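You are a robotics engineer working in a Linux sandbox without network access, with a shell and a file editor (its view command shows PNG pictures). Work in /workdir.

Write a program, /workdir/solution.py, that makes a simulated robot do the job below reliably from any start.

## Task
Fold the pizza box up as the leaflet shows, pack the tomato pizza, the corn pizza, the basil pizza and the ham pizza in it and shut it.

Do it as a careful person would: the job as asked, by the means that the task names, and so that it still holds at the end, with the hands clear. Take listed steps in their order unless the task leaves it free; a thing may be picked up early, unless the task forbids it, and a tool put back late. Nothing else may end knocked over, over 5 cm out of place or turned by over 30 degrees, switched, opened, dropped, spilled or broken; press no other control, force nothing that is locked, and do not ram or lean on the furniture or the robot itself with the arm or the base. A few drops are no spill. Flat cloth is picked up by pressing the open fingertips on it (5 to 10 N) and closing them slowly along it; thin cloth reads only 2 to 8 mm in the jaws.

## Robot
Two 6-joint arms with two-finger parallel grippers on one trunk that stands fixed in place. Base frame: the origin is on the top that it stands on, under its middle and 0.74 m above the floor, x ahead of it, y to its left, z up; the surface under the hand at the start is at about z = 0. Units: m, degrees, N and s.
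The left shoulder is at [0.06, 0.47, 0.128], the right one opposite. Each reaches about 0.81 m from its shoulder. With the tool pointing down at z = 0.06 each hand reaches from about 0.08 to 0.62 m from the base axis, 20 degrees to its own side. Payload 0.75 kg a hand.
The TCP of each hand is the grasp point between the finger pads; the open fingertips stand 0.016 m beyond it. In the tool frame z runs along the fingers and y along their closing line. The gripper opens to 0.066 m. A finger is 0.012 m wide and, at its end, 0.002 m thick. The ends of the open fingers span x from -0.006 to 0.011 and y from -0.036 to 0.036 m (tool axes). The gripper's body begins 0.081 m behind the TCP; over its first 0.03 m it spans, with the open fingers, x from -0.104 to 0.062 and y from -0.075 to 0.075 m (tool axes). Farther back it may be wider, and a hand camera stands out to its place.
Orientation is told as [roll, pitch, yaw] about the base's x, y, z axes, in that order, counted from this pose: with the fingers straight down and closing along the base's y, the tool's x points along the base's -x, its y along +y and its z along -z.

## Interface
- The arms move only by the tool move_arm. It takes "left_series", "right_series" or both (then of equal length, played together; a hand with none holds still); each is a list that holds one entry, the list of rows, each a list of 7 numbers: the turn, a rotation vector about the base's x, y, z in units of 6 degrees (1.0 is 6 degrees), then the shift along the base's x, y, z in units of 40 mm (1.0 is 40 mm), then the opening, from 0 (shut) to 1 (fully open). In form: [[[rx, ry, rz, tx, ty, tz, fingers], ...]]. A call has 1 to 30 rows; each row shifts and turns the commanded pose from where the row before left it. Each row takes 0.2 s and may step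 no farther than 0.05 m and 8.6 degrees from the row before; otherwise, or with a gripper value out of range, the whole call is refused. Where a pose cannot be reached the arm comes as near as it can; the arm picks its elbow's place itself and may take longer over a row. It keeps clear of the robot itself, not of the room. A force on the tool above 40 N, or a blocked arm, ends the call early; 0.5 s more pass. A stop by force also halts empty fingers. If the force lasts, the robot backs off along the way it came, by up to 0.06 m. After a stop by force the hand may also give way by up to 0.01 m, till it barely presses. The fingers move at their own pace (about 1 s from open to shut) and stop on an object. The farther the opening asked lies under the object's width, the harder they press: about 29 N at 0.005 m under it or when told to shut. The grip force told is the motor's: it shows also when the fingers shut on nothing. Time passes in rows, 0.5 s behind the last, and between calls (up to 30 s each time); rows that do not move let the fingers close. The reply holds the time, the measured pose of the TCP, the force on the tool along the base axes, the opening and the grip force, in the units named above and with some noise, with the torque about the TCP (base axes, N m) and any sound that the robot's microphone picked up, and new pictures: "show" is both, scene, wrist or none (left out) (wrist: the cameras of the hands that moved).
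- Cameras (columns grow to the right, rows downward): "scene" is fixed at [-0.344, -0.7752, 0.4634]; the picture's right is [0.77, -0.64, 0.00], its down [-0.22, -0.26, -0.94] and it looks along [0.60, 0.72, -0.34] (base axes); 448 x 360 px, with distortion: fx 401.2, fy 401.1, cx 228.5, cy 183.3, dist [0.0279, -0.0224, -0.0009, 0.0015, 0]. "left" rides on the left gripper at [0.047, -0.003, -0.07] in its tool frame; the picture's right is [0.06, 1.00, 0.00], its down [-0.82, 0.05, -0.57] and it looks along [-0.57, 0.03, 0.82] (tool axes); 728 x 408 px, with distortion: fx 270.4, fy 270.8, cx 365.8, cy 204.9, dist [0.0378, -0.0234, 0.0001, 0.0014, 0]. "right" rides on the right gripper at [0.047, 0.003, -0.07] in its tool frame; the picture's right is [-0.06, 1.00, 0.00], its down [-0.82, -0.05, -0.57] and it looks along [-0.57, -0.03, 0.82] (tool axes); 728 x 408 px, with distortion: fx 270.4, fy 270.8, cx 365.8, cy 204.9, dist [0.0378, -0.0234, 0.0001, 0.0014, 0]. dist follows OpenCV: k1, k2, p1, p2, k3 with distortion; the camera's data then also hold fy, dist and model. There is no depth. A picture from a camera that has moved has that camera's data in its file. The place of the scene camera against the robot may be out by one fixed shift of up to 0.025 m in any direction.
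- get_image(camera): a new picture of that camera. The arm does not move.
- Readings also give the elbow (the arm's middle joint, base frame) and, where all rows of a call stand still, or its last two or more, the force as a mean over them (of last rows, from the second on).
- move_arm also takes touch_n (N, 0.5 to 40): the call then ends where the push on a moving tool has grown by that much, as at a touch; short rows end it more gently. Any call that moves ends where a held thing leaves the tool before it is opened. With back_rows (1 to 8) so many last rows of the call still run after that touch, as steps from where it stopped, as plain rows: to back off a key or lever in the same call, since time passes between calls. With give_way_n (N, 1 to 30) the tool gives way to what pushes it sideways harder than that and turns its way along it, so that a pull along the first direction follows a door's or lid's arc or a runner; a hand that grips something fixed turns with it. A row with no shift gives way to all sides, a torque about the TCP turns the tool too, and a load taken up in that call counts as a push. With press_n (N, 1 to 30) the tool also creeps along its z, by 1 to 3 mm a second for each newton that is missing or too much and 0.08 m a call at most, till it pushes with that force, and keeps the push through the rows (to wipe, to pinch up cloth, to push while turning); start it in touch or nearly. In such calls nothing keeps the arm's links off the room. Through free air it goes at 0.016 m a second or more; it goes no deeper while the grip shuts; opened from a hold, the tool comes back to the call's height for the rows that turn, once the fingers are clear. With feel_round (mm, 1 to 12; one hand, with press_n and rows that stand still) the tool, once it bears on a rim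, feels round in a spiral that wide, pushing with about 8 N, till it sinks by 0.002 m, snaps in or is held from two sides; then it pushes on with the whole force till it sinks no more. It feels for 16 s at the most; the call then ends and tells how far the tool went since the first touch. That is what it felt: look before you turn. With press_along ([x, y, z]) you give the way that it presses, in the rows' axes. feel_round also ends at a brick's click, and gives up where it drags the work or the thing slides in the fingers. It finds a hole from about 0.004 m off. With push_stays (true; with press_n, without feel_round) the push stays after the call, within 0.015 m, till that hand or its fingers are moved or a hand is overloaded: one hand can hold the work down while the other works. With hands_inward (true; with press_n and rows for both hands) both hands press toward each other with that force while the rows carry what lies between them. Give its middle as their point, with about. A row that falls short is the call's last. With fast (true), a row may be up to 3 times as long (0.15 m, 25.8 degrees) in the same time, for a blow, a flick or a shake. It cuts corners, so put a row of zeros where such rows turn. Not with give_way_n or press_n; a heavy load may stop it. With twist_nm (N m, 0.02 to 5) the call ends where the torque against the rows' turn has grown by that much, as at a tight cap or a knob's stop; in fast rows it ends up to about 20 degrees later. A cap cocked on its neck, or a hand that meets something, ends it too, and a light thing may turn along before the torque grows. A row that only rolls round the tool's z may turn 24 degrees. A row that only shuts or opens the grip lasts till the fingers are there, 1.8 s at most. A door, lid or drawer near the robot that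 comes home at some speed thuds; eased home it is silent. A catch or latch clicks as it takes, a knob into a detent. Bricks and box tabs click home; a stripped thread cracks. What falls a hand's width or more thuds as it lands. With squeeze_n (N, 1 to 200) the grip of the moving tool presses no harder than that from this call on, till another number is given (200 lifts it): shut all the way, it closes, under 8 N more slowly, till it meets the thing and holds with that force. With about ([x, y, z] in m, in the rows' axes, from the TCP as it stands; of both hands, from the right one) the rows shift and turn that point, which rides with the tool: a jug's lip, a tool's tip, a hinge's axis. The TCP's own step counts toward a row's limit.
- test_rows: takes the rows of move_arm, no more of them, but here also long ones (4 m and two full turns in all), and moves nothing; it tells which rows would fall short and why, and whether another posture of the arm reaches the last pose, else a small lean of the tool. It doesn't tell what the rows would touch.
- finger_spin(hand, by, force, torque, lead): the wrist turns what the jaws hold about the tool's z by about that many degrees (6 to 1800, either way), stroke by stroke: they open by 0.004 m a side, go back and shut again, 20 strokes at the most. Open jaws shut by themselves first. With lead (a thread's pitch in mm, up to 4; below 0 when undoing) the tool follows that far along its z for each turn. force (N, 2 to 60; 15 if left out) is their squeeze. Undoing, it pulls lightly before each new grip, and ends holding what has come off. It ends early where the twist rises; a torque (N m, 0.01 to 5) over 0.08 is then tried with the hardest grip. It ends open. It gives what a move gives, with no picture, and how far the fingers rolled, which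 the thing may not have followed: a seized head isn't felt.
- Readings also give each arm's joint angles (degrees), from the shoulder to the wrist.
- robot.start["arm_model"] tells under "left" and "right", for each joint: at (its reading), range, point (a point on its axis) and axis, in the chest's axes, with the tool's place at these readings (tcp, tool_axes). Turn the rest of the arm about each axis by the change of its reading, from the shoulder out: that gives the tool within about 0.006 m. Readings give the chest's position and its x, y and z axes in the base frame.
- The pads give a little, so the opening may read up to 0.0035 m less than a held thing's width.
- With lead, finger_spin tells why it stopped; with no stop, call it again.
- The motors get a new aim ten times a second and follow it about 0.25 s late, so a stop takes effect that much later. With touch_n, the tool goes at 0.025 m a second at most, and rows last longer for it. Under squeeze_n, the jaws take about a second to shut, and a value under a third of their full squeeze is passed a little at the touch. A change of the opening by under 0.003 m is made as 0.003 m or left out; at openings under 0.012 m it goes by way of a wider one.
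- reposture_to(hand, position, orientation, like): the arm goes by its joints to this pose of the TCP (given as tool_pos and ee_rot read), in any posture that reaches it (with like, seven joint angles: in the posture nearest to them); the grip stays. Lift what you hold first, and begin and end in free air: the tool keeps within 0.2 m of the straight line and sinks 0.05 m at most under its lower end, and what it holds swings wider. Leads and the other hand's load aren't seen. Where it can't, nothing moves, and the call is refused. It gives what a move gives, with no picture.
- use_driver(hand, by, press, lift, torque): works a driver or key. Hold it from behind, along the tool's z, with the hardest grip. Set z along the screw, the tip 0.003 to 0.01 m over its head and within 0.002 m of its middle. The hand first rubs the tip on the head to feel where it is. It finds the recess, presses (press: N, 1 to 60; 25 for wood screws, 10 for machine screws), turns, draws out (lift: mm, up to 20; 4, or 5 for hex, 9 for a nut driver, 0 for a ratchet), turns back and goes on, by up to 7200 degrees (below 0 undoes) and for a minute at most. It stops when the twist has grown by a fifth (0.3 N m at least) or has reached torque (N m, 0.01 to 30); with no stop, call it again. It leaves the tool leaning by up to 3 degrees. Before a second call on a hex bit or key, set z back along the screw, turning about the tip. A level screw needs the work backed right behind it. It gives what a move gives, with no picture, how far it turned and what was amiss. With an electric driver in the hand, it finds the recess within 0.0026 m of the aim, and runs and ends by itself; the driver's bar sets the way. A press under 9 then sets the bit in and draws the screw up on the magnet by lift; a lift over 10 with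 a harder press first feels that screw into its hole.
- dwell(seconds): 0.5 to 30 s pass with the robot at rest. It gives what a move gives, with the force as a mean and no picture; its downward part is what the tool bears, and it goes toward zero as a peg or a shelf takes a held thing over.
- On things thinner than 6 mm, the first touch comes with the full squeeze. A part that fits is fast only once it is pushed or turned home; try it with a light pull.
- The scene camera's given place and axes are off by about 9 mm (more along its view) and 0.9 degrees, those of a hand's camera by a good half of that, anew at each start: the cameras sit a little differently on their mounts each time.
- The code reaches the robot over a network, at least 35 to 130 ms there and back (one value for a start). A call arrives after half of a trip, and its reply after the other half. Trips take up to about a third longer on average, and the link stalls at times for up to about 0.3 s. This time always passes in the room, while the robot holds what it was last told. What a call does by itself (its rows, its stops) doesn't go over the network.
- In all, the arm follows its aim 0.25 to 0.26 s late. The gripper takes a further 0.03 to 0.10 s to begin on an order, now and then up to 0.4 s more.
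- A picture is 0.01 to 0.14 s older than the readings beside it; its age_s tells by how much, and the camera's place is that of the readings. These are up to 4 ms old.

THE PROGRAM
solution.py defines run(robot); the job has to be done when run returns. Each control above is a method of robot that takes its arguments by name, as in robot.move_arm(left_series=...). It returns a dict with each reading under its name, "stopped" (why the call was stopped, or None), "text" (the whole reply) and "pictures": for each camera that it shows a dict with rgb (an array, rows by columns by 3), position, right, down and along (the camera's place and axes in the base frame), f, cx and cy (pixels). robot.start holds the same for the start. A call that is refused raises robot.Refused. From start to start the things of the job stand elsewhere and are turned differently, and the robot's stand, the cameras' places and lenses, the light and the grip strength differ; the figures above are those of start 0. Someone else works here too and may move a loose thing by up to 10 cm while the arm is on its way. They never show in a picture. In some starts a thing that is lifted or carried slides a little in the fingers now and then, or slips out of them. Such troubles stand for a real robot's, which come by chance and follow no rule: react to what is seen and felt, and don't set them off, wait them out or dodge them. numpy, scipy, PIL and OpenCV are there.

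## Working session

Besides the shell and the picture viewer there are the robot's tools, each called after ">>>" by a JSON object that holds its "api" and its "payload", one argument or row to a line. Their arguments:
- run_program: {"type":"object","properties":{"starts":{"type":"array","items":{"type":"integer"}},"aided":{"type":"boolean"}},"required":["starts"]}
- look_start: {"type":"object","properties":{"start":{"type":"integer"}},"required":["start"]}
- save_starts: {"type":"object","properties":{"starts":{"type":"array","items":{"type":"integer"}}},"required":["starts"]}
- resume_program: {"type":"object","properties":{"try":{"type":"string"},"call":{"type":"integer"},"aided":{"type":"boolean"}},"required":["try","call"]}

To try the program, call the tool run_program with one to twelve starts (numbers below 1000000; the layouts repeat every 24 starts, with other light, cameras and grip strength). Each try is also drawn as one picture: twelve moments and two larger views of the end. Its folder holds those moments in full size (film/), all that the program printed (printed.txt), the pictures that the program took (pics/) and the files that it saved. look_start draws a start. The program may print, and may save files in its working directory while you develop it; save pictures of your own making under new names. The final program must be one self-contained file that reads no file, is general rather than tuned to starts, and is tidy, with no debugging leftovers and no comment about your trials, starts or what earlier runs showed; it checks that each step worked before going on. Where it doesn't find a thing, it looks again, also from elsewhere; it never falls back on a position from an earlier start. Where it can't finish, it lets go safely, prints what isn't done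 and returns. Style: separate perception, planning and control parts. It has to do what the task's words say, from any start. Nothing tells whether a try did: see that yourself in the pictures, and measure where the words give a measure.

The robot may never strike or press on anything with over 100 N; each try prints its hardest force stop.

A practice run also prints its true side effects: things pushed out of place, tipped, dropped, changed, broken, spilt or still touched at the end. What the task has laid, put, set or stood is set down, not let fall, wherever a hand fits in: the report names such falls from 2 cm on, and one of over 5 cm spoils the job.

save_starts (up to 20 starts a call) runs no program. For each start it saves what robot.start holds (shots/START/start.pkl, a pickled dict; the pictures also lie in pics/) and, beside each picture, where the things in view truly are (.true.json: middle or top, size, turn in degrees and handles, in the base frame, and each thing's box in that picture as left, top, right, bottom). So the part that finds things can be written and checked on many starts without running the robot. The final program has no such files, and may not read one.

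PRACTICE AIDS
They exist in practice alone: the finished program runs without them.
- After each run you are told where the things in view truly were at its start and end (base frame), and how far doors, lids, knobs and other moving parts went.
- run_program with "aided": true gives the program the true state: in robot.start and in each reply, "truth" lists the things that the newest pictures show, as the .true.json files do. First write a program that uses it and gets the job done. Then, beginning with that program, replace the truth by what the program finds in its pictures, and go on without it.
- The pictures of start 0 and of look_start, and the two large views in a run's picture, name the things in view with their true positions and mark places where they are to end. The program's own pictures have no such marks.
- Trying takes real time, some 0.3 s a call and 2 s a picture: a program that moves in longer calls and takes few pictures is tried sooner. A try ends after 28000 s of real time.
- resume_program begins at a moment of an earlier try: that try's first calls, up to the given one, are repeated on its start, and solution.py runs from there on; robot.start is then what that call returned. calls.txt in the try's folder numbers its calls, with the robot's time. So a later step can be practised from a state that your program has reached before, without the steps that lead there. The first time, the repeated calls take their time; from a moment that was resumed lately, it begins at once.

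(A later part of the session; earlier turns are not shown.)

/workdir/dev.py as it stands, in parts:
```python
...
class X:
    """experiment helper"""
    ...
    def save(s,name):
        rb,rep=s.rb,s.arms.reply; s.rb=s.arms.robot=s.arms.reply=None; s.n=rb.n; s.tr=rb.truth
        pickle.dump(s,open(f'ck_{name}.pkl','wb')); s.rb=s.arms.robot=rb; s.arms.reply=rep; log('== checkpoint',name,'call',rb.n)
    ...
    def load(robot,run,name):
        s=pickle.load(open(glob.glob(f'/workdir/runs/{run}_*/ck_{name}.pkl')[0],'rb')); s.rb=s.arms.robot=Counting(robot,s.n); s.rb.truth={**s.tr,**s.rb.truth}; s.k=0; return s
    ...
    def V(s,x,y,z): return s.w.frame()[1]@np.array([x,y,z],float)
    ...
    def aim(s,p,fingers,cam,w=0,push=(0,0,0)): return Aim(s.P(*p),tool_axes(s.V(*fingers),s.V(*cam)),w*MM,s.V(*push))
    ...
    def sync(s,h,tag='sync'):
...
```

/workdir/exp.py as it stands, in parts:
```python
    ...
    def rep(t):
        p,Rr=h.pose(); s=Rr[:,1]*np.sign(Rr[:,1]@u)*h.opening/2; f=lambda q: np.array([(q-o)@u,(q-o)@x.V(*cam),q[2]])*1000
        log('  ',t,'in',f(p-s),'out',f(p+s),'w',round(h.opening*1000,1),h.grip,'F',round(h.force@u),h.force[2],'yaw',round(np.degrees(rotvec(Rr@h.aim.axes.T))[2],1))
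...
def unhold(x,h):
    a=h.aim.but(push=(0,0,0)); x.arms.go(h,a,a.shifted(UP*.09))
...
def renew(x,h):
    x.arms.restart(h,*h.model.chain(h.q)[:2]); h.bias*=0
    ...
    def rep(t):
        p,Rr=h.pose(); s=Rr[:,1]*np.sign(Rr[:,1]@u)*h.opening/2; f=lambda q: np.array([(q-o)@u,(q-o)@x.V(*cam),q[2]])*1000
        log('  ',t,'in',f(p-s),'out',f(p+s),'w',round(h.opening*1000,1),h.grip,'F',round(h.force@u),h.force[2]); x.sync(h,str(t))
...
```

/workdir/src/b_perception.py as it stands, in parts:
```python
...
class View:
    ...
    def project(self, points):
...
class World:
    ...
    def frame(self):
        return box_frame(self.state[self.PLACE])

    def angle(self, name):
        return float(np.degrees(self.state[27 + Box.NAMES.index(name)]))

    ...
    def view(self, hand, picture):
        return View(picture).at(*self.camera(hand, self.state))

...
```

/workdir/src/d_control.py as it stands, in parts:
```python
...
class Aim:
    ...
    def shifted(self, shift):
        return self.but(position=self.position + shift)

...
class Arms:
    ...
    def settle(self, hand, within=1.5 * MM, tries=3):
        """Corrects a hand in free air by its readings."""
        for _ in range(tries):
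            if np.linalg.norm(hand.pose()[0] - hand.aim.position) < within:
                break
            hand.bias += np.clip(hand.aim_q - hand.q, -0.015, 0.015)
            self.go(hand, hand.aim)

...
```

```bash
cd /workdir; cat src/a_geometry.py src/a_model.py src/b_perception.py
```

```text
import re

import cv2
import numpy as np
from scipy.optimize import least_squares

MM = 0.001
UP = np.array([0.0, 0.0, 1.0])


# =============================================================== geometry and arm model

def unit(v):
    v = np.asarray(v, float)
    return v / np.linalg.norm(v, axis=-1, keepdims=True)


def rot(vec):
    """Rotation matrix of a rotation vector."""
    return cv2.Rodrigues(np.asarray(vec, float))[0]


def rotvec(mat):
    """Rotation vector of a rotation matrix, exact for small angles too."""
    v = np.array([mat[2, 1] - mat[1, 2], mat[0, 2] - mat[2, 0], mat[1, 0] - mat[0, 1]]) / 2
    sine, cosine = np.linalg.norm(v), (np.trace(mat) - 1) / 2
    if sine < 1e-6:
        return v if cosine > 0 else cv2.Rodrigues(mat)[0].ravel()
    return v * np.arctan2(sine, cosine) / sine


def turn(axis, degrees):
    return rot(unit(axis) * np.radians(degrees))


def nearest_rotation(mat):
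    u, _, vt = np.linalg.svd(np.asarray(mat, float))
    return u @ vt


def from_rpy(rpy):
    """Tool axes (as columns) of a roll, pitch, yaw reading."""
    return (turn(UP, rpy[2]) @ turn([0, 1, 0], rpy[1]) @ turn([1, 0, 0], rpy[0])
            @ np.diag([-1.0, 1.0, -1.0]))


def to_rpy(axes):
    m = axes @ np.diag([-1.0, 1.0, -1.0])
    return np.degrees([np.arctan2(m[2, 1], m[2, 2]), -np.arcsin(m[2, 0]), np.arctan2(m[1, 0], m[0, 0])])


def tool_axes(fingers, camera_side):
    """Tool axes with the fingers along one direction and the camera toward another."""
    z = unit(fingers)
    x = unit(np.asarray(camera_side, float) - z * np.dot(camera_side, z))
    return np.column_stack([x, np.cross(z, x), z])


class Unfinished(Exception):
    """A step that cannot be completed."""


class ArmModel:
    """Kinematics of one arm, with the corrections that the pictures have shown."""

    JOINTS = [0, 1, 3, 4, 5, 6]
    TIP = np.array([4.0, 0.0, 16.0]) * MM       # middle of the fingertips from the TCP, tool axes
    LINK_MASS = np.array([0.8, 0.32, 0.41, 0.11, 0.65])

    def __init__(self, model, chest):
        self.zero = np.radians(model["at"])[self.JOINTS]
        self.limits = np.radians(model["range"])[self.JOINTS]
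        self.points = np.array(model["point"])[self.JOINTS] + chest
        self.axes = unit(np.array(model["axis"])[self.JOINTS])
        self.tcp = np.array(model["tcp"]) + chest
        self.tcp_axes = nearest_rotation(np.array(model["tool_axes"]).T)
        self.shoulder = self.points[1]
        self.correction = np.zeros(12)          # joint offsets, tip shift, tip turn

    def chain(self, q):
        """TCP, tool axes, joint axes and joint points as the motors would read them."""
        m, t, axes, points = np.eye(3), np.zeros(3), [], []
        for axis, point, angle in zip(self.axes, self.points, q - self.zero):
            axes.append(m @ axis)
            points.append(m @ point + t)
            step = rot(axis * angle)
            t = t + m @ (point - step @ point)
            m = m @ step
        return m @ self.tcp + t, m @ self.tcp_axes, np.array(axes), np.array(points)

    def solve(self, position, axes, q):
        """Joint angles near q for a TCP pose, and whether they reach it."""
        q = np.array(q, float)
        for _ in range(40):
            p, m, ax, pt = self.chain(q)
            miss = np.r_[position - p, 0.2 * rotvec(axes @ m.T)]
            if np.abs(miss).max() < 1e-5:
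                return q, True
            jac = np.r_[np.cross(ax, p - pt).T, 0.2 * ax.T]
            step = np.linalg.solve(jac.T @ jac + 1e-6 * np.eye(6), jac.T @ miss)
            step *= min(1.0, 0.4 / np.abs(step).max())
            q = np.clip(q + step, self.limits[:, 0] + 0.04, self.limits[:, 1] - 0.04)
        return q, False

    def tip(self, q, correction=None):
        """True pose of the fingertips' middle at the joint readings q."""
        c = self.correction if correction is None else correction
        p, m, _, _ = self.chain(q + c[:6])
        return p + m @ (self.TIP + c[6:9]), m @ rot(c[9:])

    def reach(self, position, axes, q):
        """Joint readings at which the fingertips truly have this pose."""
        c = self.correction
        m = axes @ rot(-c[9:])
        q, ok = self.solve(position - m @ (self.TIP + c[6:9]), m, q + c[:6])
        return q - c[:6], ok

    def weight_torque(self, q):
        p, m, ax, pt = self.chain(q)
        centres = np.vstack([(pt[1:4] + pt[2:5]) / 2, pt[5], p - 0.11 * m[:, 2] - 0.01 * m[:, 0]])
        torque = np.zeros(6)
        for j in range(1, 6):
            lever = self.LINK_MASS[j - 1:] @ (centres[j - 1:] - pt[j])
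            torque[j] = np.cross(lever, -9.81 * UP) @ ax[j]
        return torque

    def force_torque(self, q, force, lever):
        """Joint torques that make a point, lever along the closing line, push with this force."""
        p, m, ax, pt = self.chain(q)
        return np.cross(ax, p + m @ (self.TIP + [0, lever, 0]) - pt) @ force


# =============================================================== the box's model

def box_panels():
    """name: (parent, crease's middle, outward direction, convex outline) of the flat blank, in mm.

    The box's frame has x away from the robot's mast, y toward the lid and z up."""
    both = lambda half: half + [(-x, y) for x, y in half[::-1]]
    panels = {
        "base": (None, (0, 0), (1, 0), both([(86.5, -91.5), (86.5, 91.5)])),
        "front wall": ("base", (0, -91.5), (0, -1), both([(87, -141.5), (87, -91.5)])),
        "wall top": ("front wall", (0, -141.5), (0, -1), both([(84, -148.5), (84, -141.5)])),
        "inner wall": ("wall top", (0, -148.5), (0, -1), both([(81, -198), (84, -148.5)])),
        "back wall": ("base", (0, 91.5), (0, 1), both([(87, 91.5), (87, 141.5)])),
        "lid": ("back wall", (0, 141.5), (0, 1), both([(82, 141.5), (82, 314.7)])),
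        "lid flap": ("lid", (0, 314.7), (0, 1), both([(77.5, 314.7), (65.5, 356.5)])),
    }
    for side, s in (("near", -1), ("far", 1)):
        mirrored = lambda outline: [(s * x, y) for x, y in outline]
        panels[f"{side} wall"] = ("base", (s * 86.5, 0), (s, 0),
                                  mirrored([(86.5, -88), (136.5, -88), (136.5, 88), (86.5, 88)]))
        panels[f"{side} front ear"] = (f"{side} wall", (s * 112, -88), (0, -1), mirrored(
            [(89.5, -88), (89.5, -149), (124.5, -149), (134.5, -129), (134.5, -88)]))
        panels[f"{side} back ear"] = (f"{side} wall", (s * 112, 88), (0, 1), mirrored(
            [(89.5, 88), (134.5, 88), (134.5, 125), (125, 144.5), (89.5, 144.5)]))
        panels[f"{side} wing"] = ("lid", (s * 82, 230), (s, 0), mirrored(
            [(82, 146), (96, 152), (110, 166), (123.7, 192), (123.7, 292), (82, 308)]))
    return panels


def edge_samples(panels, card):
    """Points on both faces' outlines of all panels: panel number, flat place and direction."""
    samples = []
    for number, (_, _, _, outline) in enumerate(panels.values()):
        corners = np.array(outline, float) * MM
        for a, b in zip(corners, np.roll(corners, -1, 0)):
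            length = np.linalg.norm(b - a)
            for s in np.arange(3 * MM, length - 2 * MM, 4 * MM):
                point = a + (b - a) * s / length
                on_tab = point[1] < -197 * MM and 28 * MM < abs(point[0]) < 67 * MM
                samples += [(number, [*point, z], [*unit(b - a), 0]) for z in (0, card) if not on_tab]
    return [np.array(column) for column in zip(*samples)]


class Box:
    """The blank as the leaflet draws it."""

    CARD = 3 * MM
    PANELS = box_panels()
    NAMES = list(PANELS)
    EDGE_PANEL, EDGE_POINT, EDGE_ALONG = edge_samples(PANELS, CARD)


def box_frame(place):
    """Origin and axes of the box from its middle and the heading of its lid."""
    x, y, heading = place
    toward_lid = np.array([np.cos(heading), np.sin(heading), 0.0])
    across = np.cross(toward_lid, UP)
    return np.array([x, y, 0.0]), np.column_stack([across * np.sign(across[0]), toward_lid, UP])


def panel_poses(angles, frame):
    """For each panel the matrix and shift that take its flat points to the base frame."""
    mats, shifts = [], []
    for (parent, middle, outward, _), angle in zip(Box.PANELS.values(), angles):
        if parent is None:
            shift, mat = frame
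        else:
            k = Box.NAMES.index(parent)
            hinge = np.array([middle[0] * MM, middle[1] * MM, Box.CARD / 2])
            fold = rot(np.array([outward[1], -outward[0], 0]) * angle)
            mat, shift = mats[k] @ fold, shifts[k] + mats[k] @ (hinge - fold @ hinge)
        mats.append(mat)
        shifts.append(shift)
    return np.array(mats), np.array(shifts)


def carried(poses, panel, flat):
    return np.einsum("nij,nj->ni", poses[0][panel], flat) + poses[1][panel]


def borne_by(name):
    """Marks the panel of this name and those that hang on it."""
    marks = np.zeros(len(Box.NAMES), bool)
    for k, (panel, (parent, *_)) in enumerate(Box.PANELS.items()):
        marks[k] = panel == name or (parent is not None and marks[Box.NAMES.index(parent)])
    return marks


def box_covers(poses, eye, points, which=None):
    """Whether the rays from the eye through the points meet the card (of the marked panels)."""
    covered = np.zeros(len(points), bool)
    for k, (mat, shift, (_, _, _, outline)) in enumerate(zip(*poses, Box.PANELS.values())):
        if which is not None and not which[k]:
            continue
        start, rays = (eye - shift) @ mat, (points - eye) @ mat
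        corners = np.array(outline) * MM
        inward = (np.roll(corners, -1, 0) - corners)[:, ::-1] * [-1, 1]
        inward *= np.sign(((corners.mean(0) - corners) * inward).sum(1))[:, None]
        for z in np.linspace(0, Box.CARD, 3):
            far = (z - start[2]) / (rays[:, 2] + 1e-12)
            hit = start[:2] + rays[:, :2] * far[:, None]
            covered |= (far > 0) & (hit @ inward.T >= (corners * inward).sum(1)).all(1)
    return covered


# =============================================================== perception

class View:
    """A picture with the lens and the pose of its camera (axes: right, down, along as columns)."""

    def __init__(self, picture):
        self.rgb = np.asarray(picture["rgb"])
        self.position = np.array(picture["position"], float)
        self.axes = nearest_rotation(np.column_stack([picture[k] for k in ("right", "down", "along")]))
        self.focal = np.array([picture["f"], picture.get("fy", picture["f"])], float)
        self.centre = np.array([picture["cx"], picture["cy"]], float)
        self.dist = np.array(picture.get("dist", np.zeros(5)), float)
        self.soft = cv2.GaussianBlur(self.rgb.astype(np.float32), (0, 0), 0.7)

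    def at(self, position, axes):
        view = object.__new__(View)
        vars(view).update(vars(self), position=position, axes=axes)
        return view

    def nudged(self, change):
        """The view turned by change[:3] about its own place and shifted by change[3:]."""
        return self.at(self.position + change[3:], rot(change[:3]) @ self.axes)

    def project(self, points):
        local = (points - self.position) @ self.axes
        depth = np.maximum(local[..., 2], 1e-3)
        x, y = local[..., 0] / depth, local[..., 1] / depth
        k1, k2, p1, p2, k3 = self.dist
        r2 = np.minimum(x * x + y * y, 3.0)
        gain = 1 + r2 * (k1 + r2 * (k2 + r2 * k3))
        u = x * gain + 2 * p1 * x * y + p2 * (r2 + 2 * x * x)
        v = y * gain + p1 * (r2 + 2 * y * y) + 2 * p2 * x * y
        pixels = np.stack([u, v], -1) * self.focal + self.centre
        return np.where(((r2 < 3.0) & (depth > 5e-3))[..., None], pixels, -1e4)

    def rays(self, pixels):
        """Directions of the rays through pixels, scaled to a depth of one."""
        matrix = np.array([[self.focal[0], 0, self.centre[0]], [0, self.focal[1], self.centre[1]], [0, 0, 1]])
        flat = cv2.undistortPoints(np.asarray(pixels, float).reshape(-1, 1, 2), matrix, self.dist)[:, 0]
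        return np.column_stack([flat, np.ones(len(flat))]) @ self.axes.T

    def sample(self, pixels, image=None):
        pixels = pixels.astype(np.float32)
        return cv2.remap(self.soft if image is None else image, pixels[..., 0], pixels[..., 1],
                         cv2.INTER_LINEAR, borderValue=(np.nan,) * 3)

    def across(self, points, along, outward):
        """Pixels of edge points, and the unit normals of their edges in the picture."""
        pixels = self.project(points)
        tangent = self.project(points + 0.2 * MM * along) - pixels
        normal = tangent[:, ::-1] * [-1, 1] / (np.linalg.norm(tangent, axis=1, keepdims=True) + 1e-12)
        side = ((self.project(points + 0.2 * MM * outward) - pixels) * normal).sum(1)
        return pixels, normal * np.where(side < 0, -1, 1)[:, None]


def peak_offsets(strength, offsets):
    """Sub-pixel place and height of the highest peak in each row."""
    strength = np.clip(np.nan_to_num(strength), 0, None)
    near = np.abs(offsets[None] - offsets[strength.argmax(1)][:, None]) <= 1.5
    weight = near * strength ** 2
    return (weight * offsets).sum(1) / (weight.sum(1) + 1e-12), strength.max(1)


# Outline of a finger as its own camera sees it: from the tip's middle, tool axes, fingers shut.
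FINGER_EDGE = np.array([[12.53, 16.77, -40], [4.93, 0.1, -1.6], [-4.93, -0.25, -2.4], [-19.04, 3.67, -40]]) * MM


def fit_mount(shots):
    """Pose of a hand's camera from the fingertips, out of [(view in tip axes, opening)]."""
    points, along = [], []
    for k, (first, last, count) in enumerate(((0.3, 0.95, 14), (0.25, 0.75, 6), (0.05, 0.7, 14))):
        edge = FINGER_EDGE[k + 1] - FINGER_EDGE[k]
        points += [FINGER_EDGE[k] + share * edge for share in np.linspace(first, last, count)]
        along += [unit(edge)] * count
    points, along, change = np.array(points), np.array(along), np.zeros(6)
    outward = np.array([[1, 0, 1]] * 14 + [[0, -1, 0]] * 6 + [[0, -1, 0]] * 14, float)
    for reach in (35, 25, 15, 8, 4, 3, 3):
        found = []
        for view, opening in shots:
            for side in (1, -1):
                flip = np.array([1, side, 1])
                edge = (points + [0, opening / 2, 0]) * flip
                pixels, normal = view.nudged(change).across(edge, along * flip, outward * flip)
                offsets = np.arange(-reach, reach + 0.1, 0.25)
                red = view.sample(pixels[:, None] + normal[:, None] * offsets[:, None])[..., 0]
                shift, height = peak_offsets((red[:, 4:] - red[:, :-4]) * (red[:, :-4] < 110), offsets[2:-2])
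                keep = height > 6
                found.append((view, edge[keep], (pixels + normal * shift[:, None])[keep], normal[keep]))

        def misses(x):
            return np.concatenate([((v.nudged(x).project(p) - t) * n).sum(1) for v, p, t, n in found]
                                  + [x / np.array([20, 20, 20, 12, 12, 12]) / MM])
        change = least_squares(misses, change, loss="soft_l1", f_scale=0.5, x_scale=MM).x
    view = shots[0][0].nudged(change)
    return (view.position, view.axes), np.mean(np.abs(misses(change)[:-6]) < 0.8)


def brownness(rgb):
    return (rgb[..., 0] - rgb[..., 2]) / (rgb.sum(-1) + 12)


def card_map(view):
    """1 where the picture shows card, -1 where it shows something pale, 0 where it is too dark to tell."""
    brown, light = brownness(view.soft), view.soft.mean(-1)
    return ((brown > 0.11) & (light > 40)).astype(np.float32) - ((brown < 0.08) & (light > 85))


def scan_crease(view, frame, angles, name, believed, doubt):
    """The angle of one crease at which its panels cover the most card and the least table."""
    k, moving, angles = Box.NAMES.index(name), borne_by(name), angles.copy()
    marks = card_map(view)[::3, ::3]
    rows, columns = np.nonzero(marks)
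    points, marks = view.position + view.rays(np.column_stack([columns, rows]) * 3), marks[rows, columns]
    poses = panel_poses(angles, frame)
    hinge = carried(poses, [k], np.array([[*Box.PANELS[name][1], 0]]) * MM)[0] - view.position
    near = np.linalg.norm(np.cross(unit(points - view.position), hinge), axis=1) < 0.26
    keep = near & ~box_covers(poses, view.position, points, ~moving)
    trials, scores = np.radians(np.arange(0, 150, 3.0)), []
    for angles[k] in trials:
        scores.append(marks[keep][box_covers(panel_poses(angles, frame), view.position, points[keep], moving)].sum())
    scores = np.array(scores) - 12 * np.log1p(((trials - believed) / doubt) ** 2)
    return trials[scores.argmax()]


def box_edges(view, frame, angles):
    """Samples of the box's silhouette: panel, flat place, pixel and outward normal in the picture."""
    poses = panel_poses(angles, frame)
    panel, flat, along = Box.EDGE_PANEL, Box.EDGE_POINT, Box.EDGE_ALONG
    points = carried(poses, panel, flat)
    tangent = np.einsum("nij,nj->ni", poses[0][panel], along)
    sight = points - view.position
    sideways = np.cross(tangent, unit(sight))
    height, width = view.rgb.shape[:2]
    pixels = view.project(points)
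    keep = ((np.linalg.norm(sideways, axis=1) > 0.2) & (pixels > 4).all(1) & (pixels < [width - 5, height - 5]).all(1))
    panel, flat, points, tangent, sideways = (a[keep] for a in (panel, flat, points, tangent, sideways))
    sideways = unit(sideways)
    covered = lambda mm: box_covers(poses, view.position, points + sideways * mm * MM)
    left, right = covered(0.3), covered(-0.3)
    sideways *= np.where(left, -1, 1)[:, None]
    keep = (left != right) & ~covered(1.5) & ~covered(4.0)
    return (panel[keep], flat[keep], *view.across(points[keep], tangent[keep], sideways[keep]))


def edge_strength(view, pixels, normal, reach):
    """How much each offset along the normals looks like a step from card to table."""
    offsets = np.arange(-reach - 4, reach + 4.1, 0.5)
    rgb = view.sample(pixels[:, None] + normal[:, None] * offsets[:, None])
    brown, light = brownness(rgb), rgb.mean(-1)
    good = (brown[:, :-12] > 0.11) & (brown[:, 12:] < 0.08) & (light[:, 12:] > 70) & (light[:, :-12] > 40)
    return np.nan_to_num((brown[:, 4:-8] - brown[:, 8:-4]) * good), offsets[6:-6]


class World:
    """Kalman filter over both arms' corrections, the box's place and its creases' angles."""

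    ARM_DOUBT = np.r_[np.radians([1.0, 0.6, 0.6, 3.0, 1.5, 1.5]), [0.7 * MM] * 3, np.radians([0.4] * 3)]
    VIEW_DOUBT = np.r_[np.radians([0.15] * 3), [0.6 * MM] * 3]
    SLOTS = {"left": slice(0, 12), "right": slice(12, 24)}
    PLACE = slice(24, 27)
    CREASES = slice(27, None)

    def __init__(self, hands):
        self.models = {name: hand.model for name, hand in hands.items()}
        self.state = np.zeros(27 + len(Box.NAMES))
        self.doubt = np.diag(np.r_[self.ARM_DOUBT, self.ARM_DOUBT, np.full(3 + len(Box.NAMES), 1e-4)] ** 2)

    def frame(self):
        return box_frame(self.state[self.PLACE])

    def angle(self, name):
        return float(np.degrees(self.state[27 + Box.NAMES.index(name)]))

    def expect(self, name, degrees, doubt):
        """Sets what a crease is believed to stand at."""
        k = 27 + Box.NAMES.index(name)
        self.doubt[k, :] = self.doubt[:, k] = 0
        self.state[k], self.doubt[k, k] = np.radians(degrees), np.radians(doubt) ** 2

    def loosen(self, shift, degrees):
        """The box may have moved by this much."""
        self.doubt[self.PLACE, self.PLACE] += np.diag([shift, shift, np.radians(degrees)]) ** 2

    def camera(self, hand, state):
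        """Pose of a hand's camera, carried along as if the box stood at the present estimate."""
        position, axes = hand.model.tip(hand.q, state[self.SLOTS[hand.name]])
        position, axes = position + axes @ hand.mount[0], axes @ hand.mount[1]
        back = rot(UP * (self.state[26] - state[26]))
        return back @ (position - [*state[24:26], 0]) + [*self.state[24:26], 0], back @ axes

    def view(self, hand, picture):
        return View(picture).at(*self.camera(hand, self.state))

    def observe(self, hand, picture, reach=20):
        """Updates the state from one picture; returns for each panel how many samples fit and how many are due."""
        view = self.view(hand, picture)
        doubts = np.sqrt(np.diag(self.doubt)[self.CREASES])
        unsure = [name for name, doubt in zip(Box.NAMES, doubts) if doubt > np.radians(6)]
        start = np.zeros(6 + len(Box.NAMES))
        if unsure:
            fit = self.fit(hand, view, start, (reach, 10, 5), np.any([borne_by(name) for name in unsure], 0))
            if fit is None:
                return None
            start, reach = fit[0], 10
            for name in unsure:
                k = Box.NAMES.index(name)
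                angle = scan_crease(view.nudged(start[:6]), self.frame(), self.state[self.CREASES], name,
                                    self.state[27 + k], doubts[k])
                self.expect(name, np.degrees(angle), np.degrees(doubts[k]))
        fit = self.fit(hand, view, start, (reach, reach / 2, 5, 3, 3))
        if fit is None:
            return None
        change, link, prior, seen, counts = fit
        gain = self.doubt @ link.T @ prior
        self.state = self.state + gain @ change
        self.doubt = self.doubt - gain @ (np.linalg.inv(prior) - np.linalg.inv(prior + seen)) @ gain.T
        for name, model in self.models.items():
            model.correction = self.state[self.SLOTS[name]].copy()
        return counts

    def fit(self, hand, view, change, reaches, skipped=None):
        """The change of the view and of the creases that lays the box's silhouette on the picture's."""
        frame, angles = self.frame(), self.state[self.CREASES]
        link = np.zeros((len(change), len(self.state)))
        link[6:, self.CREASES] = np.eye(len(angles))
        for k in range(27):
            position, axes = self.camera(hand, self.state + 1e-5 * np.eye(len(self.state))[k])
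            link[:6, k] = np.r_[rotvec(axes @ view.axes.T), position - view.position] / 1e-5
        prior = np.linalg.inv(link @ self.doubt @ link.T + np.diag(np.r_[self.VIEW_DOUBT, 0 * angles] ** 2))
        for reach in reaches:
            due, flat, pixels, normal = box_edges(view.nudged(change[:6]), frame, angles + change[6:])
            if len(due) < 12:
                return None
            shift, height = peak_offsets(*edge_strength(view, pixels, normal, reach))
            ok = (height > 0.03) & (True if skipped is None else ~skipped[due])
            if ok.sum() < 12:
                return None
            panel, flat, target, normal = due[ok], flat[ok], (pixels + normal * shift[:, None])[ok], normal[ok]

            def misses(x):
                points = carried(panel_poses(angles + x[6:], frame), panel, flat)
                return ((view.nudged(x[:6]).project(points) - target) * normal).sum(1)
            miss = misses(change)
            jac = np.column_stack([(misses(change + 1e-5 * e) - miss) / 1e-5 for e in np.eye(len(change))])
            for k in range(5):
                weight = 0.7 / (1 + (miss / (reach if k < 2 else max(0.5, reach / 8))) ** 2)
                seen = jac.T @ (jac * weight[:, None])
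                change = change - np.linalg.solve(seen + prior, jac.T @ (weight * miss) + prior @ change)
                miss = misses(change)
        count = lambda panels: np.bincount(panels, minlength=len(angles))
        return change, link, prior, seen, (count(panel[np.abs(miss) < 1.5]), count(due))
```

```bash
cd /workdir; python3 mont.py - - ; ls runs/048_start0; cat mont.py
```

```text
/workdir/runs/048_start0/
 F tip [  2.4 -90.8  42.8] err [ 2.4 -0.8  0.8] [ 0.   0.1 -0.2] w 64.6 0.1 force [ 0.9 -0.6  6.5]
   sync 0 sync {'inner wall': 87, 'front wall': 24, 'wall top': 1, 'near front ear': 88, 'far front ear': 86, 'far wall': 90, 'near wall': 91, 'near back ear': -29, 'far back ear': -31} box [ 0.  -1.  -0.5] 0.0 tilt 0
   sync 1 sync {'inner wall': 87, 'far wall': 90, 'near wall': 90, 'near front ear': 86, 'wall top': 1, 'far front ear': 85, 'front wall': 24, 'far back ear': -31, 'near back ear': -29} box [ 0.   0.  -0.5] 0.0 tilt 0
up F tip [ 50.7 -64.9  53.4] err [0.7 0.5 0.4] [-0.  -0.2 -0. ] w 66.1 0.7 force [-0.5 -5.5 -1.5]
45 F tip [ 49.5 -77.3  35.6] err [-0.5  1.7  1.5] [ 0.1 -0.1  0.1] w 27.0 1.8 force [-2.  -5.9  2.7]
60 F tip [ 49.3 -79.2  27. ] err [-0.7  2.2 -0.7] [ 0.3 -0.1 -0.1] w 24.3 1.6 force [1.6 5.2 2.3]
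pinch F tip [ 49.1 -84.6  19.1] err [-0.9  3.4  7.1] [ 1.1 -0.1  0.5] w 11.8 10.6 force [-1.1  1.   0.7]
   sync 2 pinch {'inner wall': 125, 'front wall': 91, 'wall top': 47, 'far wall': 91, 'near wall': 90} box [ 0.   0.  -0.5] 0.0 tilt 0
== checkpoint pinch call 327
over L tip [-59.  -84.   61.9] err [-1.   0.5 -2.1] [ 0.3 -0.1 -0. ] w 3.0 0.0 force [0.1 0.6 0.1]
   sync 3 over {'inner wall': 121, 'front wall': 90, 'wall top': 57, 'far wall': 91, 'near wall': 90} box [7.  0.1 0.5] 0.0 tilt 0
8 L tip [-57.2 -82.6  55.2] err [ 0.8  1.9 -0.8] [0.3 0.4 0.1] w 3.0 0.1 force [ 0.4 -0.8  6.3]
   sync 4 press {'inner wall': 121, 'front wall': 90, 'wall top': 58, 'far wall': 91, 'near wall': 90} box [0.  0.  0.5] 0.0 tilt 0
16 L tip [-57.4 -82.4  54.9] err [ 0.6  2.1 -0.1] [0.1 0.8 0.3] w 2.7 0.0 force [ 0.8 -1.4 15.8]
   sync 5 press {'inner wall': 120, 'front wall': 90, 'wall top': 59, 'far wall': 91, 'near wall': 90} box [0.  0.  0.5] 0.0 tilt 0
22 L tip [-57.3 -82.4  54.6] err [0.7 2.1 0.6] [0.  1.1 0.6] w 2.3 0.0 force [ 1.6 -1.4 21.7]
   sync 6 press {'inner wall': 119, 'front wall': 90, 'wall top': 60, 'far wall': 91, 'near wall': 90} box [0.  0.  0.5] 0.0 tilt 0
28 L tip [-57.6 -81.7  54.5] err [0.4 2.8 1.5] [0.  1.3 0.9] w 2.3 0.1 force [ 0.9 -3.3 29.9]
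   sync 7 press {'inner wall': 119, 'front wall': 90, 'wall top': 61, 'far wall': 91, 'near wall': 90} box [0.  0.  0.5] -1.0 tilt 0
   sync 8 off {'inner wall': 119, 'front wall': 90, 'wall top': 61, 'far wall': 91, 'near wall': 90} box [0.  0.  0.5] 0.0 tilt 0
 F tip [ 49.4 -86.9  18.9] err [4.9 0.5 6.9] [ 1.  -0.4  0. ] w 8.7 10.9 force [ 0.  -1.   0.2]

calls.txt
ck_pinch.pkl
film
film.png
log.txt
pics
printed.txt
s00.png
s01.png
s02.png
s03.png
s04.png
s05.png
s06.png
s07.png
s08.png
solution.py
sync00.pkl
sync01.pkl
sync02.pkl
sync03.pkl
sync04.pkl
sync05.pkl
sync06.pkl
sync07.pkl
sync08.pkl
texts.txt
import sys,glob,cv2,numpy as np
run=sorted(glob.glob('/workdir/runs/%s*/'%(sys.argv[1] if sys.argv[1]!='-' else '')))[-1]
fs=sorted(glob.glob(run+'s[0-9]*.png'))
if len(sys.argv)>2 and sys.argv[2]!='-': fs=[run+'s%02d.png'%int(k) for k in sys.argv[2].split(',')]
n=int(sys.argv[3]) if len(sys.argv)>3 else 3; W=1560//n; H=W*408//728
ims=[]
for f in fs:
    a=cv2.imread(f); k=min(W/a.shape[1],H/a.shape[0]); a=cv2.resize(a,None,fx=k,fy=k,interpolation=cv2.INTER_AREA); b=np.zeros((H,W,3),np.uint8); b[:a.shape[0],:a.shape[1]]=a[:H,:W]; ims.append(b)
while len(ims)%n: ims.append(ims[0]*0)
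if ims: cv2.imwrite('/workdir/tmp/a.png',np.vstack([np.hstack(ims[i:i+n]) for i in range(0,len(ims),n)]))
print(run); print(open(run+'log.txt').read()[-9000:])
```

```bash
cd /workdir; cat tmp/ortho.py; ls runs/048_start0/pics | tail -12; python3 - <<'E'
import json,glob
f=sorted(glob.glob('shots/0/pics/*true.json'))
print(f)
for t in json.load(open(f[-1])) if isinstance(json.load(open(f[-1])),list) else [json.load(open(f[-1]))]:
    print(str(t)[:420])
E
```

```text
import sys; sys.path.insert(0,'/workdir')
from dev import *
def ortho(f,x0,x1,y0,y1,z=3,k=8):
    before,state,names=pickle.load(open(f,'rb')); w,h,pic=pickle.loads(before); w.state[24:]=state[24:]
    w.loosen(.002,.5); w.observe(h,pic,reach=8); v=w.view(h,pic); o,A=w.frame()
    X,Y=np.meshgrid(np.arange(x0,x1,1/k),np.arange(y1,y0,-1/k)); P=o+np.stack([X,Y,X*0+z],-1)*MM@A.T
    im=np.nan_to_num(v.sample(v.project(P),v.rgb.astype(np.float32)))[...,::-1]; im=np.clip(im*1.5,0,255).astype(np.uint8).copy()
    for y in range(y0,y1+1,5): r=int((y1-y)*k); cv2.line(im,(0,r),(12,r),(0,0,255)); cv2.putText(im,str(y),(14,r+4),0,.35,(0,255,255))
    print(f,(v.position-o)@A*1000); return im
cv2.imwrite('/workdir/tmp/a.png',np.vstack([ortho(f,-95,95,-105,-70) for f in sys.argv[1:]]))
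393_left.json
393_left.png
396_left.json
396_left.png
398_left.json
398_left.png
400_left.json
400_left.png
402_left.json
402_left.png
404_left.json
404_left.png
['shots/0/pics/000_left.true.json', 'shots/0/pics/000_right.true.json', 'shots/0/pics/000_scene.true.json']
{'time_s': 0.0, 'things': [{'name': 'pizza box', 'centre': [0.188, 0.071, 0.002], 'size': [0.173, 0.183, 0.003], 'yaw': 29.0, 'tilt': 0, 'foot_top_z': [0.0, 0.003], 'box': [130, 196, 214, 233]}, {'name': 'tomato pizza', 'centre': [0.112, -0.203, 0.021], 'size': [0.056, 0.056, 0.017], 'yaw': -85.0, 'tilt': 0, 'foot_top_z': [0.012, 0.029], 'box': [192, 245, 230, 272]}, {'name': 'pizza box inside', 'top': [0.187, 0.072,
```

```bash
cd /workdir; python3 - <<'E'
import json,glob
for t in json.load(open('shots/0/pics/000_scene.true.json'))['things']:
    if 'wall' in t['name'] and ('top' in t['name'] or 'inner' in t['name'] or 'front' in t['name']) or 'inside' in t['name'] or 'lid' in t['name']: print(t)
E
cat > tmp/zoom.py <<'E'
import sys; sys.path.insert(0,'/workdir')
from dev import *
out=[]
for f in sys.argv[1:]:
    before,state,names=pickle.load(open(f,'rb')); w,h,pic=pickle.loads(before); w.state[24:]=state[24:]
    v=w.view(h,pic); o,A=w.frame(); c=v.project((o+A@np.array([-48,-85,3])*MM)[None])[0].astype(int); print((v.position-o)@A*1000,c)
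    im=v.rgb[max(0,c[1]-35):c[1]+35,max(0,c[0]-85):c[0]+85,::-1]; im=cv2.resize(np.clip(im*1.6,0,255).astype(np.uint8),None,fx=8,fy=8,interpolation=cv2.INTER_CUBIC)[::-1,::-1]; out.append(im)
cv2.imwrite('/workdir/tmp/a.png',np.vstack(out))
E
python3 tmp/zoom.py runs/048_start0/sync03.pkl runs/048_start0/sync07.pkl
```

```text
{'name': 'pizza box inside', 'top': [0.187, 0.072, 0.003], 'size': [0.146, 0.146], 'yaw': 29.0}
{'name': 'pizza box right lid wing', 'centre': [0.164, 0.322, 0.002], 'handles': [[0.171, 0.339, 0.002]], 'moves': 'turns', 'axis': [0.49, -0.87, 0.0], 'pivot': [0.148, 0.31, 0.002], 'now': 0.0, 'shut_open': [90.0, 0.0], 'box': [112, 183, 140, 194]}
[-82.6 -23.2 138.3] [388  99]
[-73.1 -22.  131.1] [374 108]
```

View /workdir/tmp/a.png

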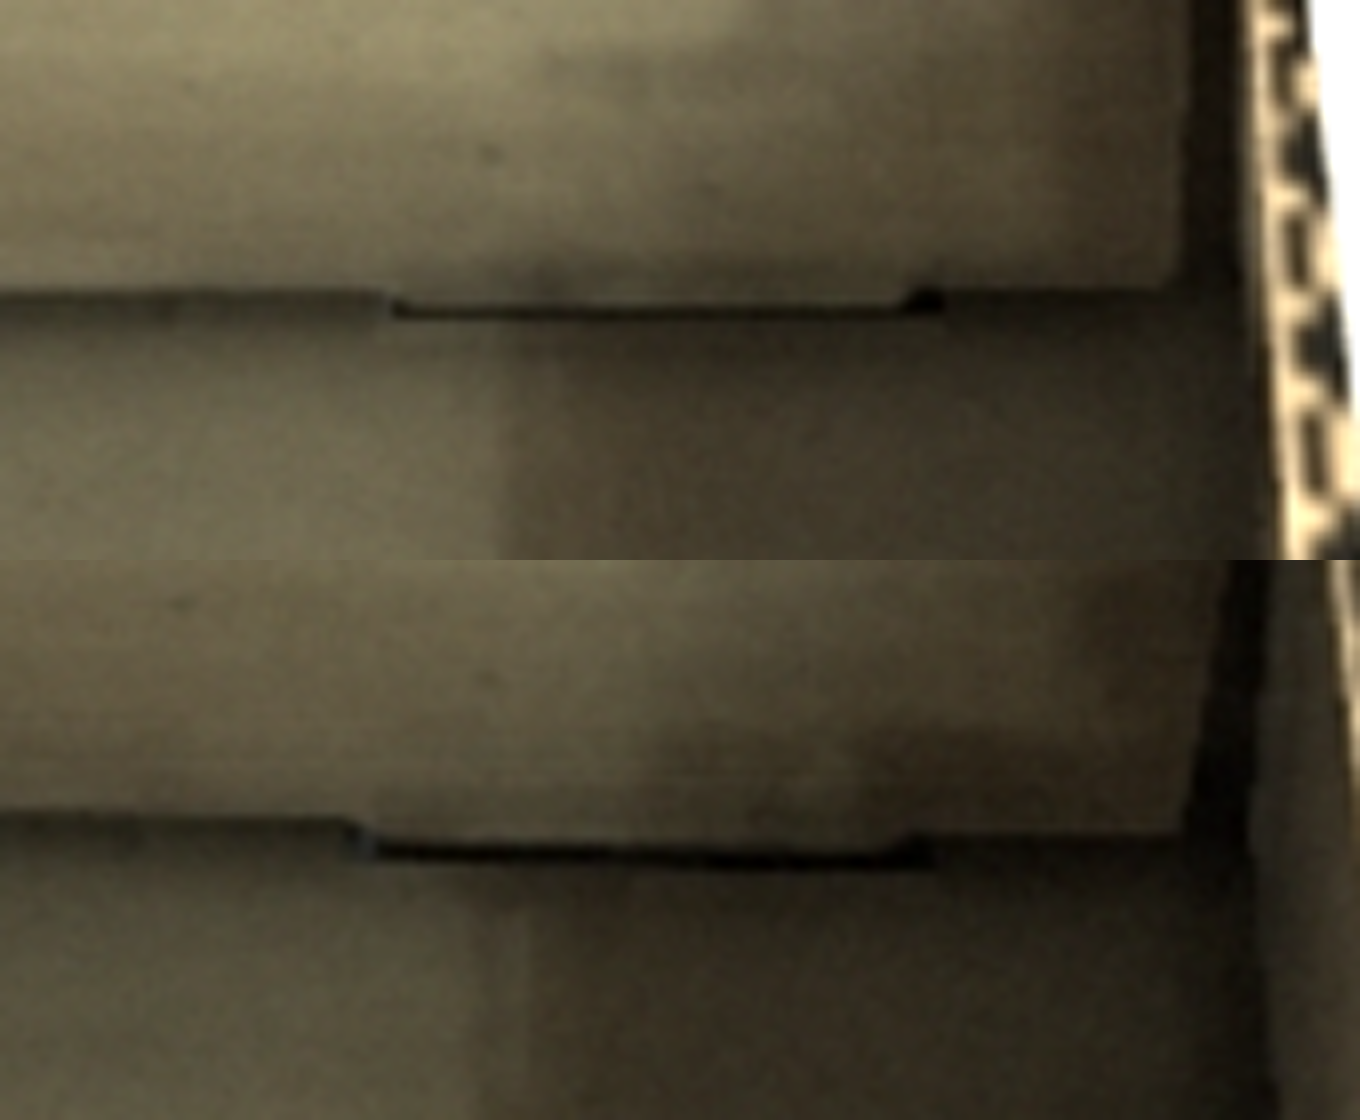

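```bash
cd /workdir; cat > solution.py <<'E'
import sys; sys.path.insert(0,'/workdir')
from exp import *
def run(robot):
    x=X.load(robot,'048','pinch'); A=x.arms; F,L=x.F,x.L
    ONLY[:]=['front wall','wall top','inner wall','near front']
    unhold(x,L); renew(x,L); h=L
    at=lambda z,f=0: x.aim((-58,-85.5,z),(.15,-.2,-1),(0,1,0),3,(0,0,-f))
    A.go(h,at(100).shifted(x.V(0,.06,0)),at(80),at(64)); A.settle(h); A.go(h,at(57),step=.004); A.go(h,at(55,14)); x.rep(h,'press'); x.sync(h,'press')
    for sq in (6,4,2.5,1.5):
        A.go(F,F.aim,F.aim,squeeze_n=sq); x.rep(F,sq); x.sync(h,str(sq))
        if x.w.angle('wall top')>72: break
    else:
        A.go(F,F.aim.but(opening=.013),F.aim.but(opening=.013)); x.rep(F,'open'); x.sync(h,'open')
        for sq in (3,5,8,12):
            A.go(F,F.aim.but(opening=0),F.aim.but(opening=0),squeeze_n=sq); x.rep(F,sq); x.sync(h,str(sq))
            if x.w.angle('wall top')>72: break
    x.rep(L)
E
```

```text
(no output)
```

>>> {"api": "resume_program", "payload": {
  "try": "048_start0",
  "call": 327,
  "aided": true
}}

```text
start 0: the program ran to its end; ended at 630 s after 24 calls; force stops 0; side effects: pizza box front is still touched; pizza box roll is still touched; pizza box inner is still touched; picture: runs/049_start0/film.png
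truly, at the start (base frame, m): pizza box middle [0.188, 0.071, 0.002], turned 29.0 degrees; tomato pizza middle [0.112, -0.203, 0.021], turned -85.0 degrees; pizza box inside top [0.187, 0.072, 0.003], turned 29.0 degrees; corn pizza middle [0.115, -0.297, 0.021], turned -2.0 degrees; basil pizza middle [0.219, -0.292, 0.021], turned 94.0 degrees; ham pizza middle [0.215, -0.198, 0.021], turned 179.0 degrees; pizza box right lid wing middle [0.164, 0.322, 0.002], turned to 0.0 degrees (shut 90.0, open 0.0); wooden serving board middle [0.165, -0.247, 0.006], turned -88.0 degrees; pizza box right back ear middle [0.229, 0.227, 0.002], turned to 0.0 degrees (shut 90.0, open 0.0); leaflet middle [0.462, 0.102, 0.133], turned -88.0 degrees
truly, at the end (base frame, m): pizza box middle [0.214, 0.084, 0.002], turned -2.0 degrees; tomato pizza middle [0.112, -0.203, 0.021], turned -85.0 degrees; pizza box inside top [0.214, 0.086, 0.003], turned -2.0 degrees; corn pizza middle [0.115, -0.297, 0.021], turned -2.0 degrees; basil pizza middle [0.219, -0.292, 0.021], turned 94.0 degrees; ham pizza middle [0.215, -0.198, 0.021], turned 179.0 degrees; pizza box left front ear middle [0.154, -0.003, 0.027], turned to 89.8 degrees (shut 90.0, open 0.0); pizza box inner wall middle [0.211, -0.001, 0.03], turned to 113.9 degrees (shut 90.0, open 0.0); pizza box front wall middle [0.211, -0.007, 0.027], turned to 90.3 degrees (shut 90.0, open 0.0); pizza box wall top middle [0.211, -0.004, 0.053], turned to 66.0 degrees (shut 90.0, open 0.0); pizza box right side middle [0.3, 0.082, 0.027], turned to 90.8 degrees (shut 90.0, open 0.0); pizza box left side middle [0.127, 0.086, 0.027], turned to 89.9 degrees (shut 90.0, open 0.0); pizza box left back ear middle [0.117, 0.199, 0.027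], turned to -29.3 degrees (shut 90.0, open 0.0); pizza box right back ear middle [0.317, 0.193, 0.027], turned to -30.6 degrees (shut 90.0, open 0.0); pizza box back wall middle [0.217, 0.201, 0.002], turned to -0.1 degrees (shut 90.0, open 0.0); leaflet middle [0.467, 0.101, 0.133], turned -89.0 degrees
truly, parts that move: pizza box right lid wing turns from 90 (shut) to 0 (open) degrees: 0 at the start, 0 to 0 on the way, 0 at the end; pizza box right back ear turns from 90 (shut) to 0 (open) degrees: 0 at the start, -30.7 to 0 on the way, -30.6 at the end; pizza box back wall turns from 90 (shut) to 0 (open) degrees: 0.1 at the start, -0.3 to 0.2 on the way, -0.1 at the end; pizza box right side turns from 90 (shut) to 0 (open) degrees: 89.4 at the start, 89.4 to 92 on the way, 90.8 at the end; pizza box left side turns from 90 (shut) to 0 (open) degrees: 85.2 at the start, 85.2 to 90.9 on the way, 89.9 at the end; pizza box left back ear turns from 90 (shut) to 0 (open) degrees: -29.4 at the start, -29.4 to -29.3 on the way, -29.3 at the end; pizza box right front ear turns from 90 (shut) to 0 (open) degrees: 85.7 at the start, 85.2 to 97 on the way, 90 at the end; pizza box left front ear turns from 90 (shut) to 0 (open) degrees: 87.4 at the start, 85.9 to 90 on the way, 89.8 at the end
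```

```bash
cd /workdir; python3 mont.py - -
```

```text
/workdir/runs/049_start0/
press L tip [-57.8 -84.9  55.7] err [0.2 0.6 0.7] [-0.1  0.1  0.1] w 2.3 0.0 force [ 1.7 -1.  17. ]
   sync 0 press {'near front ear': 90, 'inner wall': 120, 'front wall': 90, 'wall top': 59} box [7.  0.1 0.5] 0.0 tilt 0
6 F tip [ 48.1 -87.3  19.1] err [5.1 0.8 7.1] [ 1.  -0.4  0. ] w 8.7 6.0 force [-0.3 -0.2 -0.2]
   sync 1 6 {'near front ear': 90, 'inner wall': 119, 'front wall': 90, 'wall top': 60} box [0.  0.  0.5] 0.0 tilt 0
4 F tip [ 48.1 -87.3  19. ] err [5.1 0.8 7. ] [ 1.  -0.4  0. ] w 9.1 3.1 force [-0.8 -0.5  0.8]
   sync 2 4 {'near front ear': 90, 'inner wall': 119, 'front wall': 90, 'wall top': 61} box [0.  0.  0.5] 0.0 tilt 0
2.5 F tip [ 48.  -87.3  19. ] err [5.  0.8 7. ] [ 1.  -0.4  0. ] w 9.1 4.2 force [-0.8 -0.2  0.6]
   sync 3 2.5 {'near front ear': 90, 'inner wall': 119, 'front wall': 90, 'wall top': 61} box [0.  0.  0.5] 0.0 tilt 0
1.5 F tip [ 48.  -87.3  19. ] err [5.  0.8 7. ] [ 1.  -0.4  0. ] w 9.1 3.4 force [-0.1 -1.  -0.7]
   sync 4 1.5 {'near front ear': 90, 'inner wall': 119, 'front wall': 90, 'wall top': 61} box [0.  0.  0.5] 0.0 tilt 0
open F tip [ 47.9 -87.2  19. ] err [4.9 0.9 7. ] [ 1.  -0.3  0. ] w 12.9 0.2 force [-0.6 -0.4 -0.7]
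   sync 5 open {'near front ear': 90, 'inner wall': 112, 'front wall': 90, 'wall top': 63} box [0.  0.  0.5] -1.0 tilt 0
3 F tip [ 49.3 -86.7  19. ] err [4.8 0.6 7. ] [ 0.9 -0.3  0. ] w 9.1 2.2 force [-0.5 -0.1 -1.3]
   sync 6 3 {'near front ear': 90, 'inner wall': 114, 'front wall': 90, 'wall top': 66} box [0.  0.  0.5] 0.0 tilt 0
5 F tip [ 49.3 -86.7  19. ] err [4.8 0.6 7. ] [ 0.9 -0.2 -0.1] w 8.4 17.7 force [-0.7  0.2 -0.9]
   sync 7 5 {'near front ear': 90, 'inner wall': 114, 'front wall': 90, 'wall top': 66} box [0.  0.  0.5] 0.0 tilt 0
8 F tip [ 49.3 -86.7  19. ] err [4.8 0.6 7. ] [ 0.9 -0.2 -0.1] w 8.4 17.6 force [-0.5 -0.7  0.2]
   sync 8 8 {'near front ear': 90, 'inner wall': 114, 'front wall': 90, 'wall top': 66} box [0.  0.  0.5] 0.0 tilt 0
12 F tip [ 49.2 -86.7  19. ] err [4.6 0.6 7. ] [ 0.9 -0.2  0. ] w 8.4 17.5 force [-0.7 -0.2  0. ]
   sync 9 12 {'near front ear': 90, 'inner wall': 114, 'front wall': 90, 'wall top': 66} box [0.  0.  0.5] 0.0 tilt 0
 L tip [-63.8 -85.8  54.9] err [-0.3  1.  -0.1] [0.  0.3 0.3] w 2.3 0.1 force [ 0.9  0.  18. ]
```

```bash
cd /workdir; cat > solution.py <<'E'
import sys; sys.path.insert(0,'/workdir')
from exp import *
def run(robot):
    x=X.load(robot,'048','pinch'); A=x.arms; F,L=x.F,x.L
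    ONLY[:]=['front wall','wall top','inner wall','near front']
    unhold(x,L); renew(x,L); h=L
    at=lambda z,f=0: x.aim((-58,-85.5,z),(.15,-.2,-1),(0,1,0),3,(0,0,-f))
    A.go(h,at(100).shifted(x.V(0,.06,0)),at(80),at(64)); A.settle(h); A.go(h,at(57),step=.004); A.go(h,at(55,12)); x.rep(h,'press'); x.sync(h,'press'); x.save('press')
    ft=lambda y,f=0,w=16: x.aim((44,y-w/2,9),(0,0,-1),(-1,0,0),w,(0,-f,0))
    A.go(F,F.aim.but(opening=.016),squeeze_n=200); A.go(F,ft(-79)); x.rep(F,'open'); x.sync(h,'open')
    for f in (2,4,6,8,10,12):
        A.go(F,ft(-82,f),ft(-82,f),ft(-82,f)); x.rep(F,f); x.sync(h,str(f))
        if x.w.angle('wall top')>72: break
    for f in (20,28):
        A.go(h,at(52,f)); x.rep(h,f); x.sync(h,'press')
E
```

```text
(no output)
```

>>> {"api": "resume_program", "payload": {
  "try": "048_start0",
  "call": 327,
  "aided": true
}}

```text
start 0: the program ran to its end; ended at 634 s after 26 calls; force stops 0; side effects: pizza box inner is still touched; pizza box left side is still touched; picture: runs/050_start0/film.png
truly, at the start (base frame, m): pizza box middle [0.188, 0.071, 0.002], turned 29.0 degrees; tomato pizza middle [0.112, -0.203, 0.021], turned -85.0 degrees; pizza box inside top [0.187, 0.072, 0.003], turned 29.0 degrees; corn pizza middle [0.115, -0.297, 0.021], turned -2.0 degrees; basil pizza middle [0.219, -0.292, 0.021], turned 94.0 degrees; ham pizza middle [0.215, -0.198, 0.021], turned 179.0 degrees; pizza box right lid wing middle [0.164, 0.322, 0.002], turned to 0.0 degrees (shut 90.0, open 0.0); wooden serving board middle [0.165, -0.247, 0.006], turned -88.0 degrees; pizza box right back ear middle [0.229, 0.227, 0.002], turned to 0.0 degrees (shut 90.0, open 0.0); leaflet middle [0.462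, 0.102, 0.133], turned -88.0 degrees
truly, at the end (base frame, m): pizza box middle [0.229, 0.036, 0.002], turned -23.0 degrees; tomato pizza middle [0.112, -0.203, 0.021], turned -85.0 degrees; pizza box inside top [0.23, 0.037, 0.003], turned -23.0 degrees; corn pizza middle [0.115, -0.297, 0.021], turned -2.0 degrees; basil pizza middle [0.219, -0.292, 0.021], turned 94.0 degrees; ham pizza middle [0.215, -0.198, 0.021], turned 179.0 degrees; pizza box front wall middle [0.193, -0.049, 0.027], turned to 90.2 degrees (shut 90.0, open 0.0); pizza box inner wall middle [0.196, -0.043, 0.03], turned to 114.7 degrees (shut 90.0, open 0.0); pizza box wall top middle [0.195, -0.046, 0.053], turned to 64.2 degrees (shut 90.0, open 0.0); pizza box left side middle [0.148, 0.07, 0.027], turned to 88.0 degrees (shut 90.0, open 0.0); pizza box right side middle [0.308, 0.002, 0.027], turned to 90.8 degrees (shut 90.0, open 0.0); pizza box left back ear middle [0.18, 0.179, 0.026], turned to -29.3 degrees (shut 90.0, open 0.0); wooden serving board middle [0.165, -0.247, 0.006], turned -88.0 degrees; pizza box back wall middle [0.274, 0.143, 0.002], turned to 0.0 degrees (shut 90.0, open 0.0); pizza box right back ear middle [0.365, 0.1, 0.027], turned to -30.6 degrees (shut 90.0, open 0.0); leaflet middle [0.517, 0.075, 0.133], turned -102.0 degrees
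truly, parts that move: pizza box right lid wing turns from 90 (shut) to 0 (open) degrees: 0 at the start, 0 to 0 on the way, 0 at the end; pizza box right back ear turns from 90 (shut) to 0 (open) degrees: 0 at the start, -30.7 to 0 on the way, -30.6 at the end; pizza box right front ear turns from 90 (shut) to 0 (open) degrees: 90.1 at the start, 90 to 90.1 on the way, 90 at the end; pizza box inner wall turns from 90 (shut) to 0 (open) degrees: 125.4 at the start, 108.3 to 125.4 on the way, 114.7 at the end; pizza box front wall turns from 90 (shut) to 0 (open) degrees: 90.6 at the start, 90.2 to 90.6 on the way, 90.2 at the end; pizza box wall top turns from 90 (shut) to 0 (open) degrees: 47.2 at the start, 47.2 to 71.9 on the way, 64.2 at the end; pizza box back wall turns from 90 (shut) to 0 (open) degrees: 0.2 at the start, -0.3 to 0.2 on the way, 0 at the end; pizza box right side turns from 90 (shut) to 0 (open) degrees: 90.6 at the start, 90.6 to 90.8 on the way, 90.8 at the end
```

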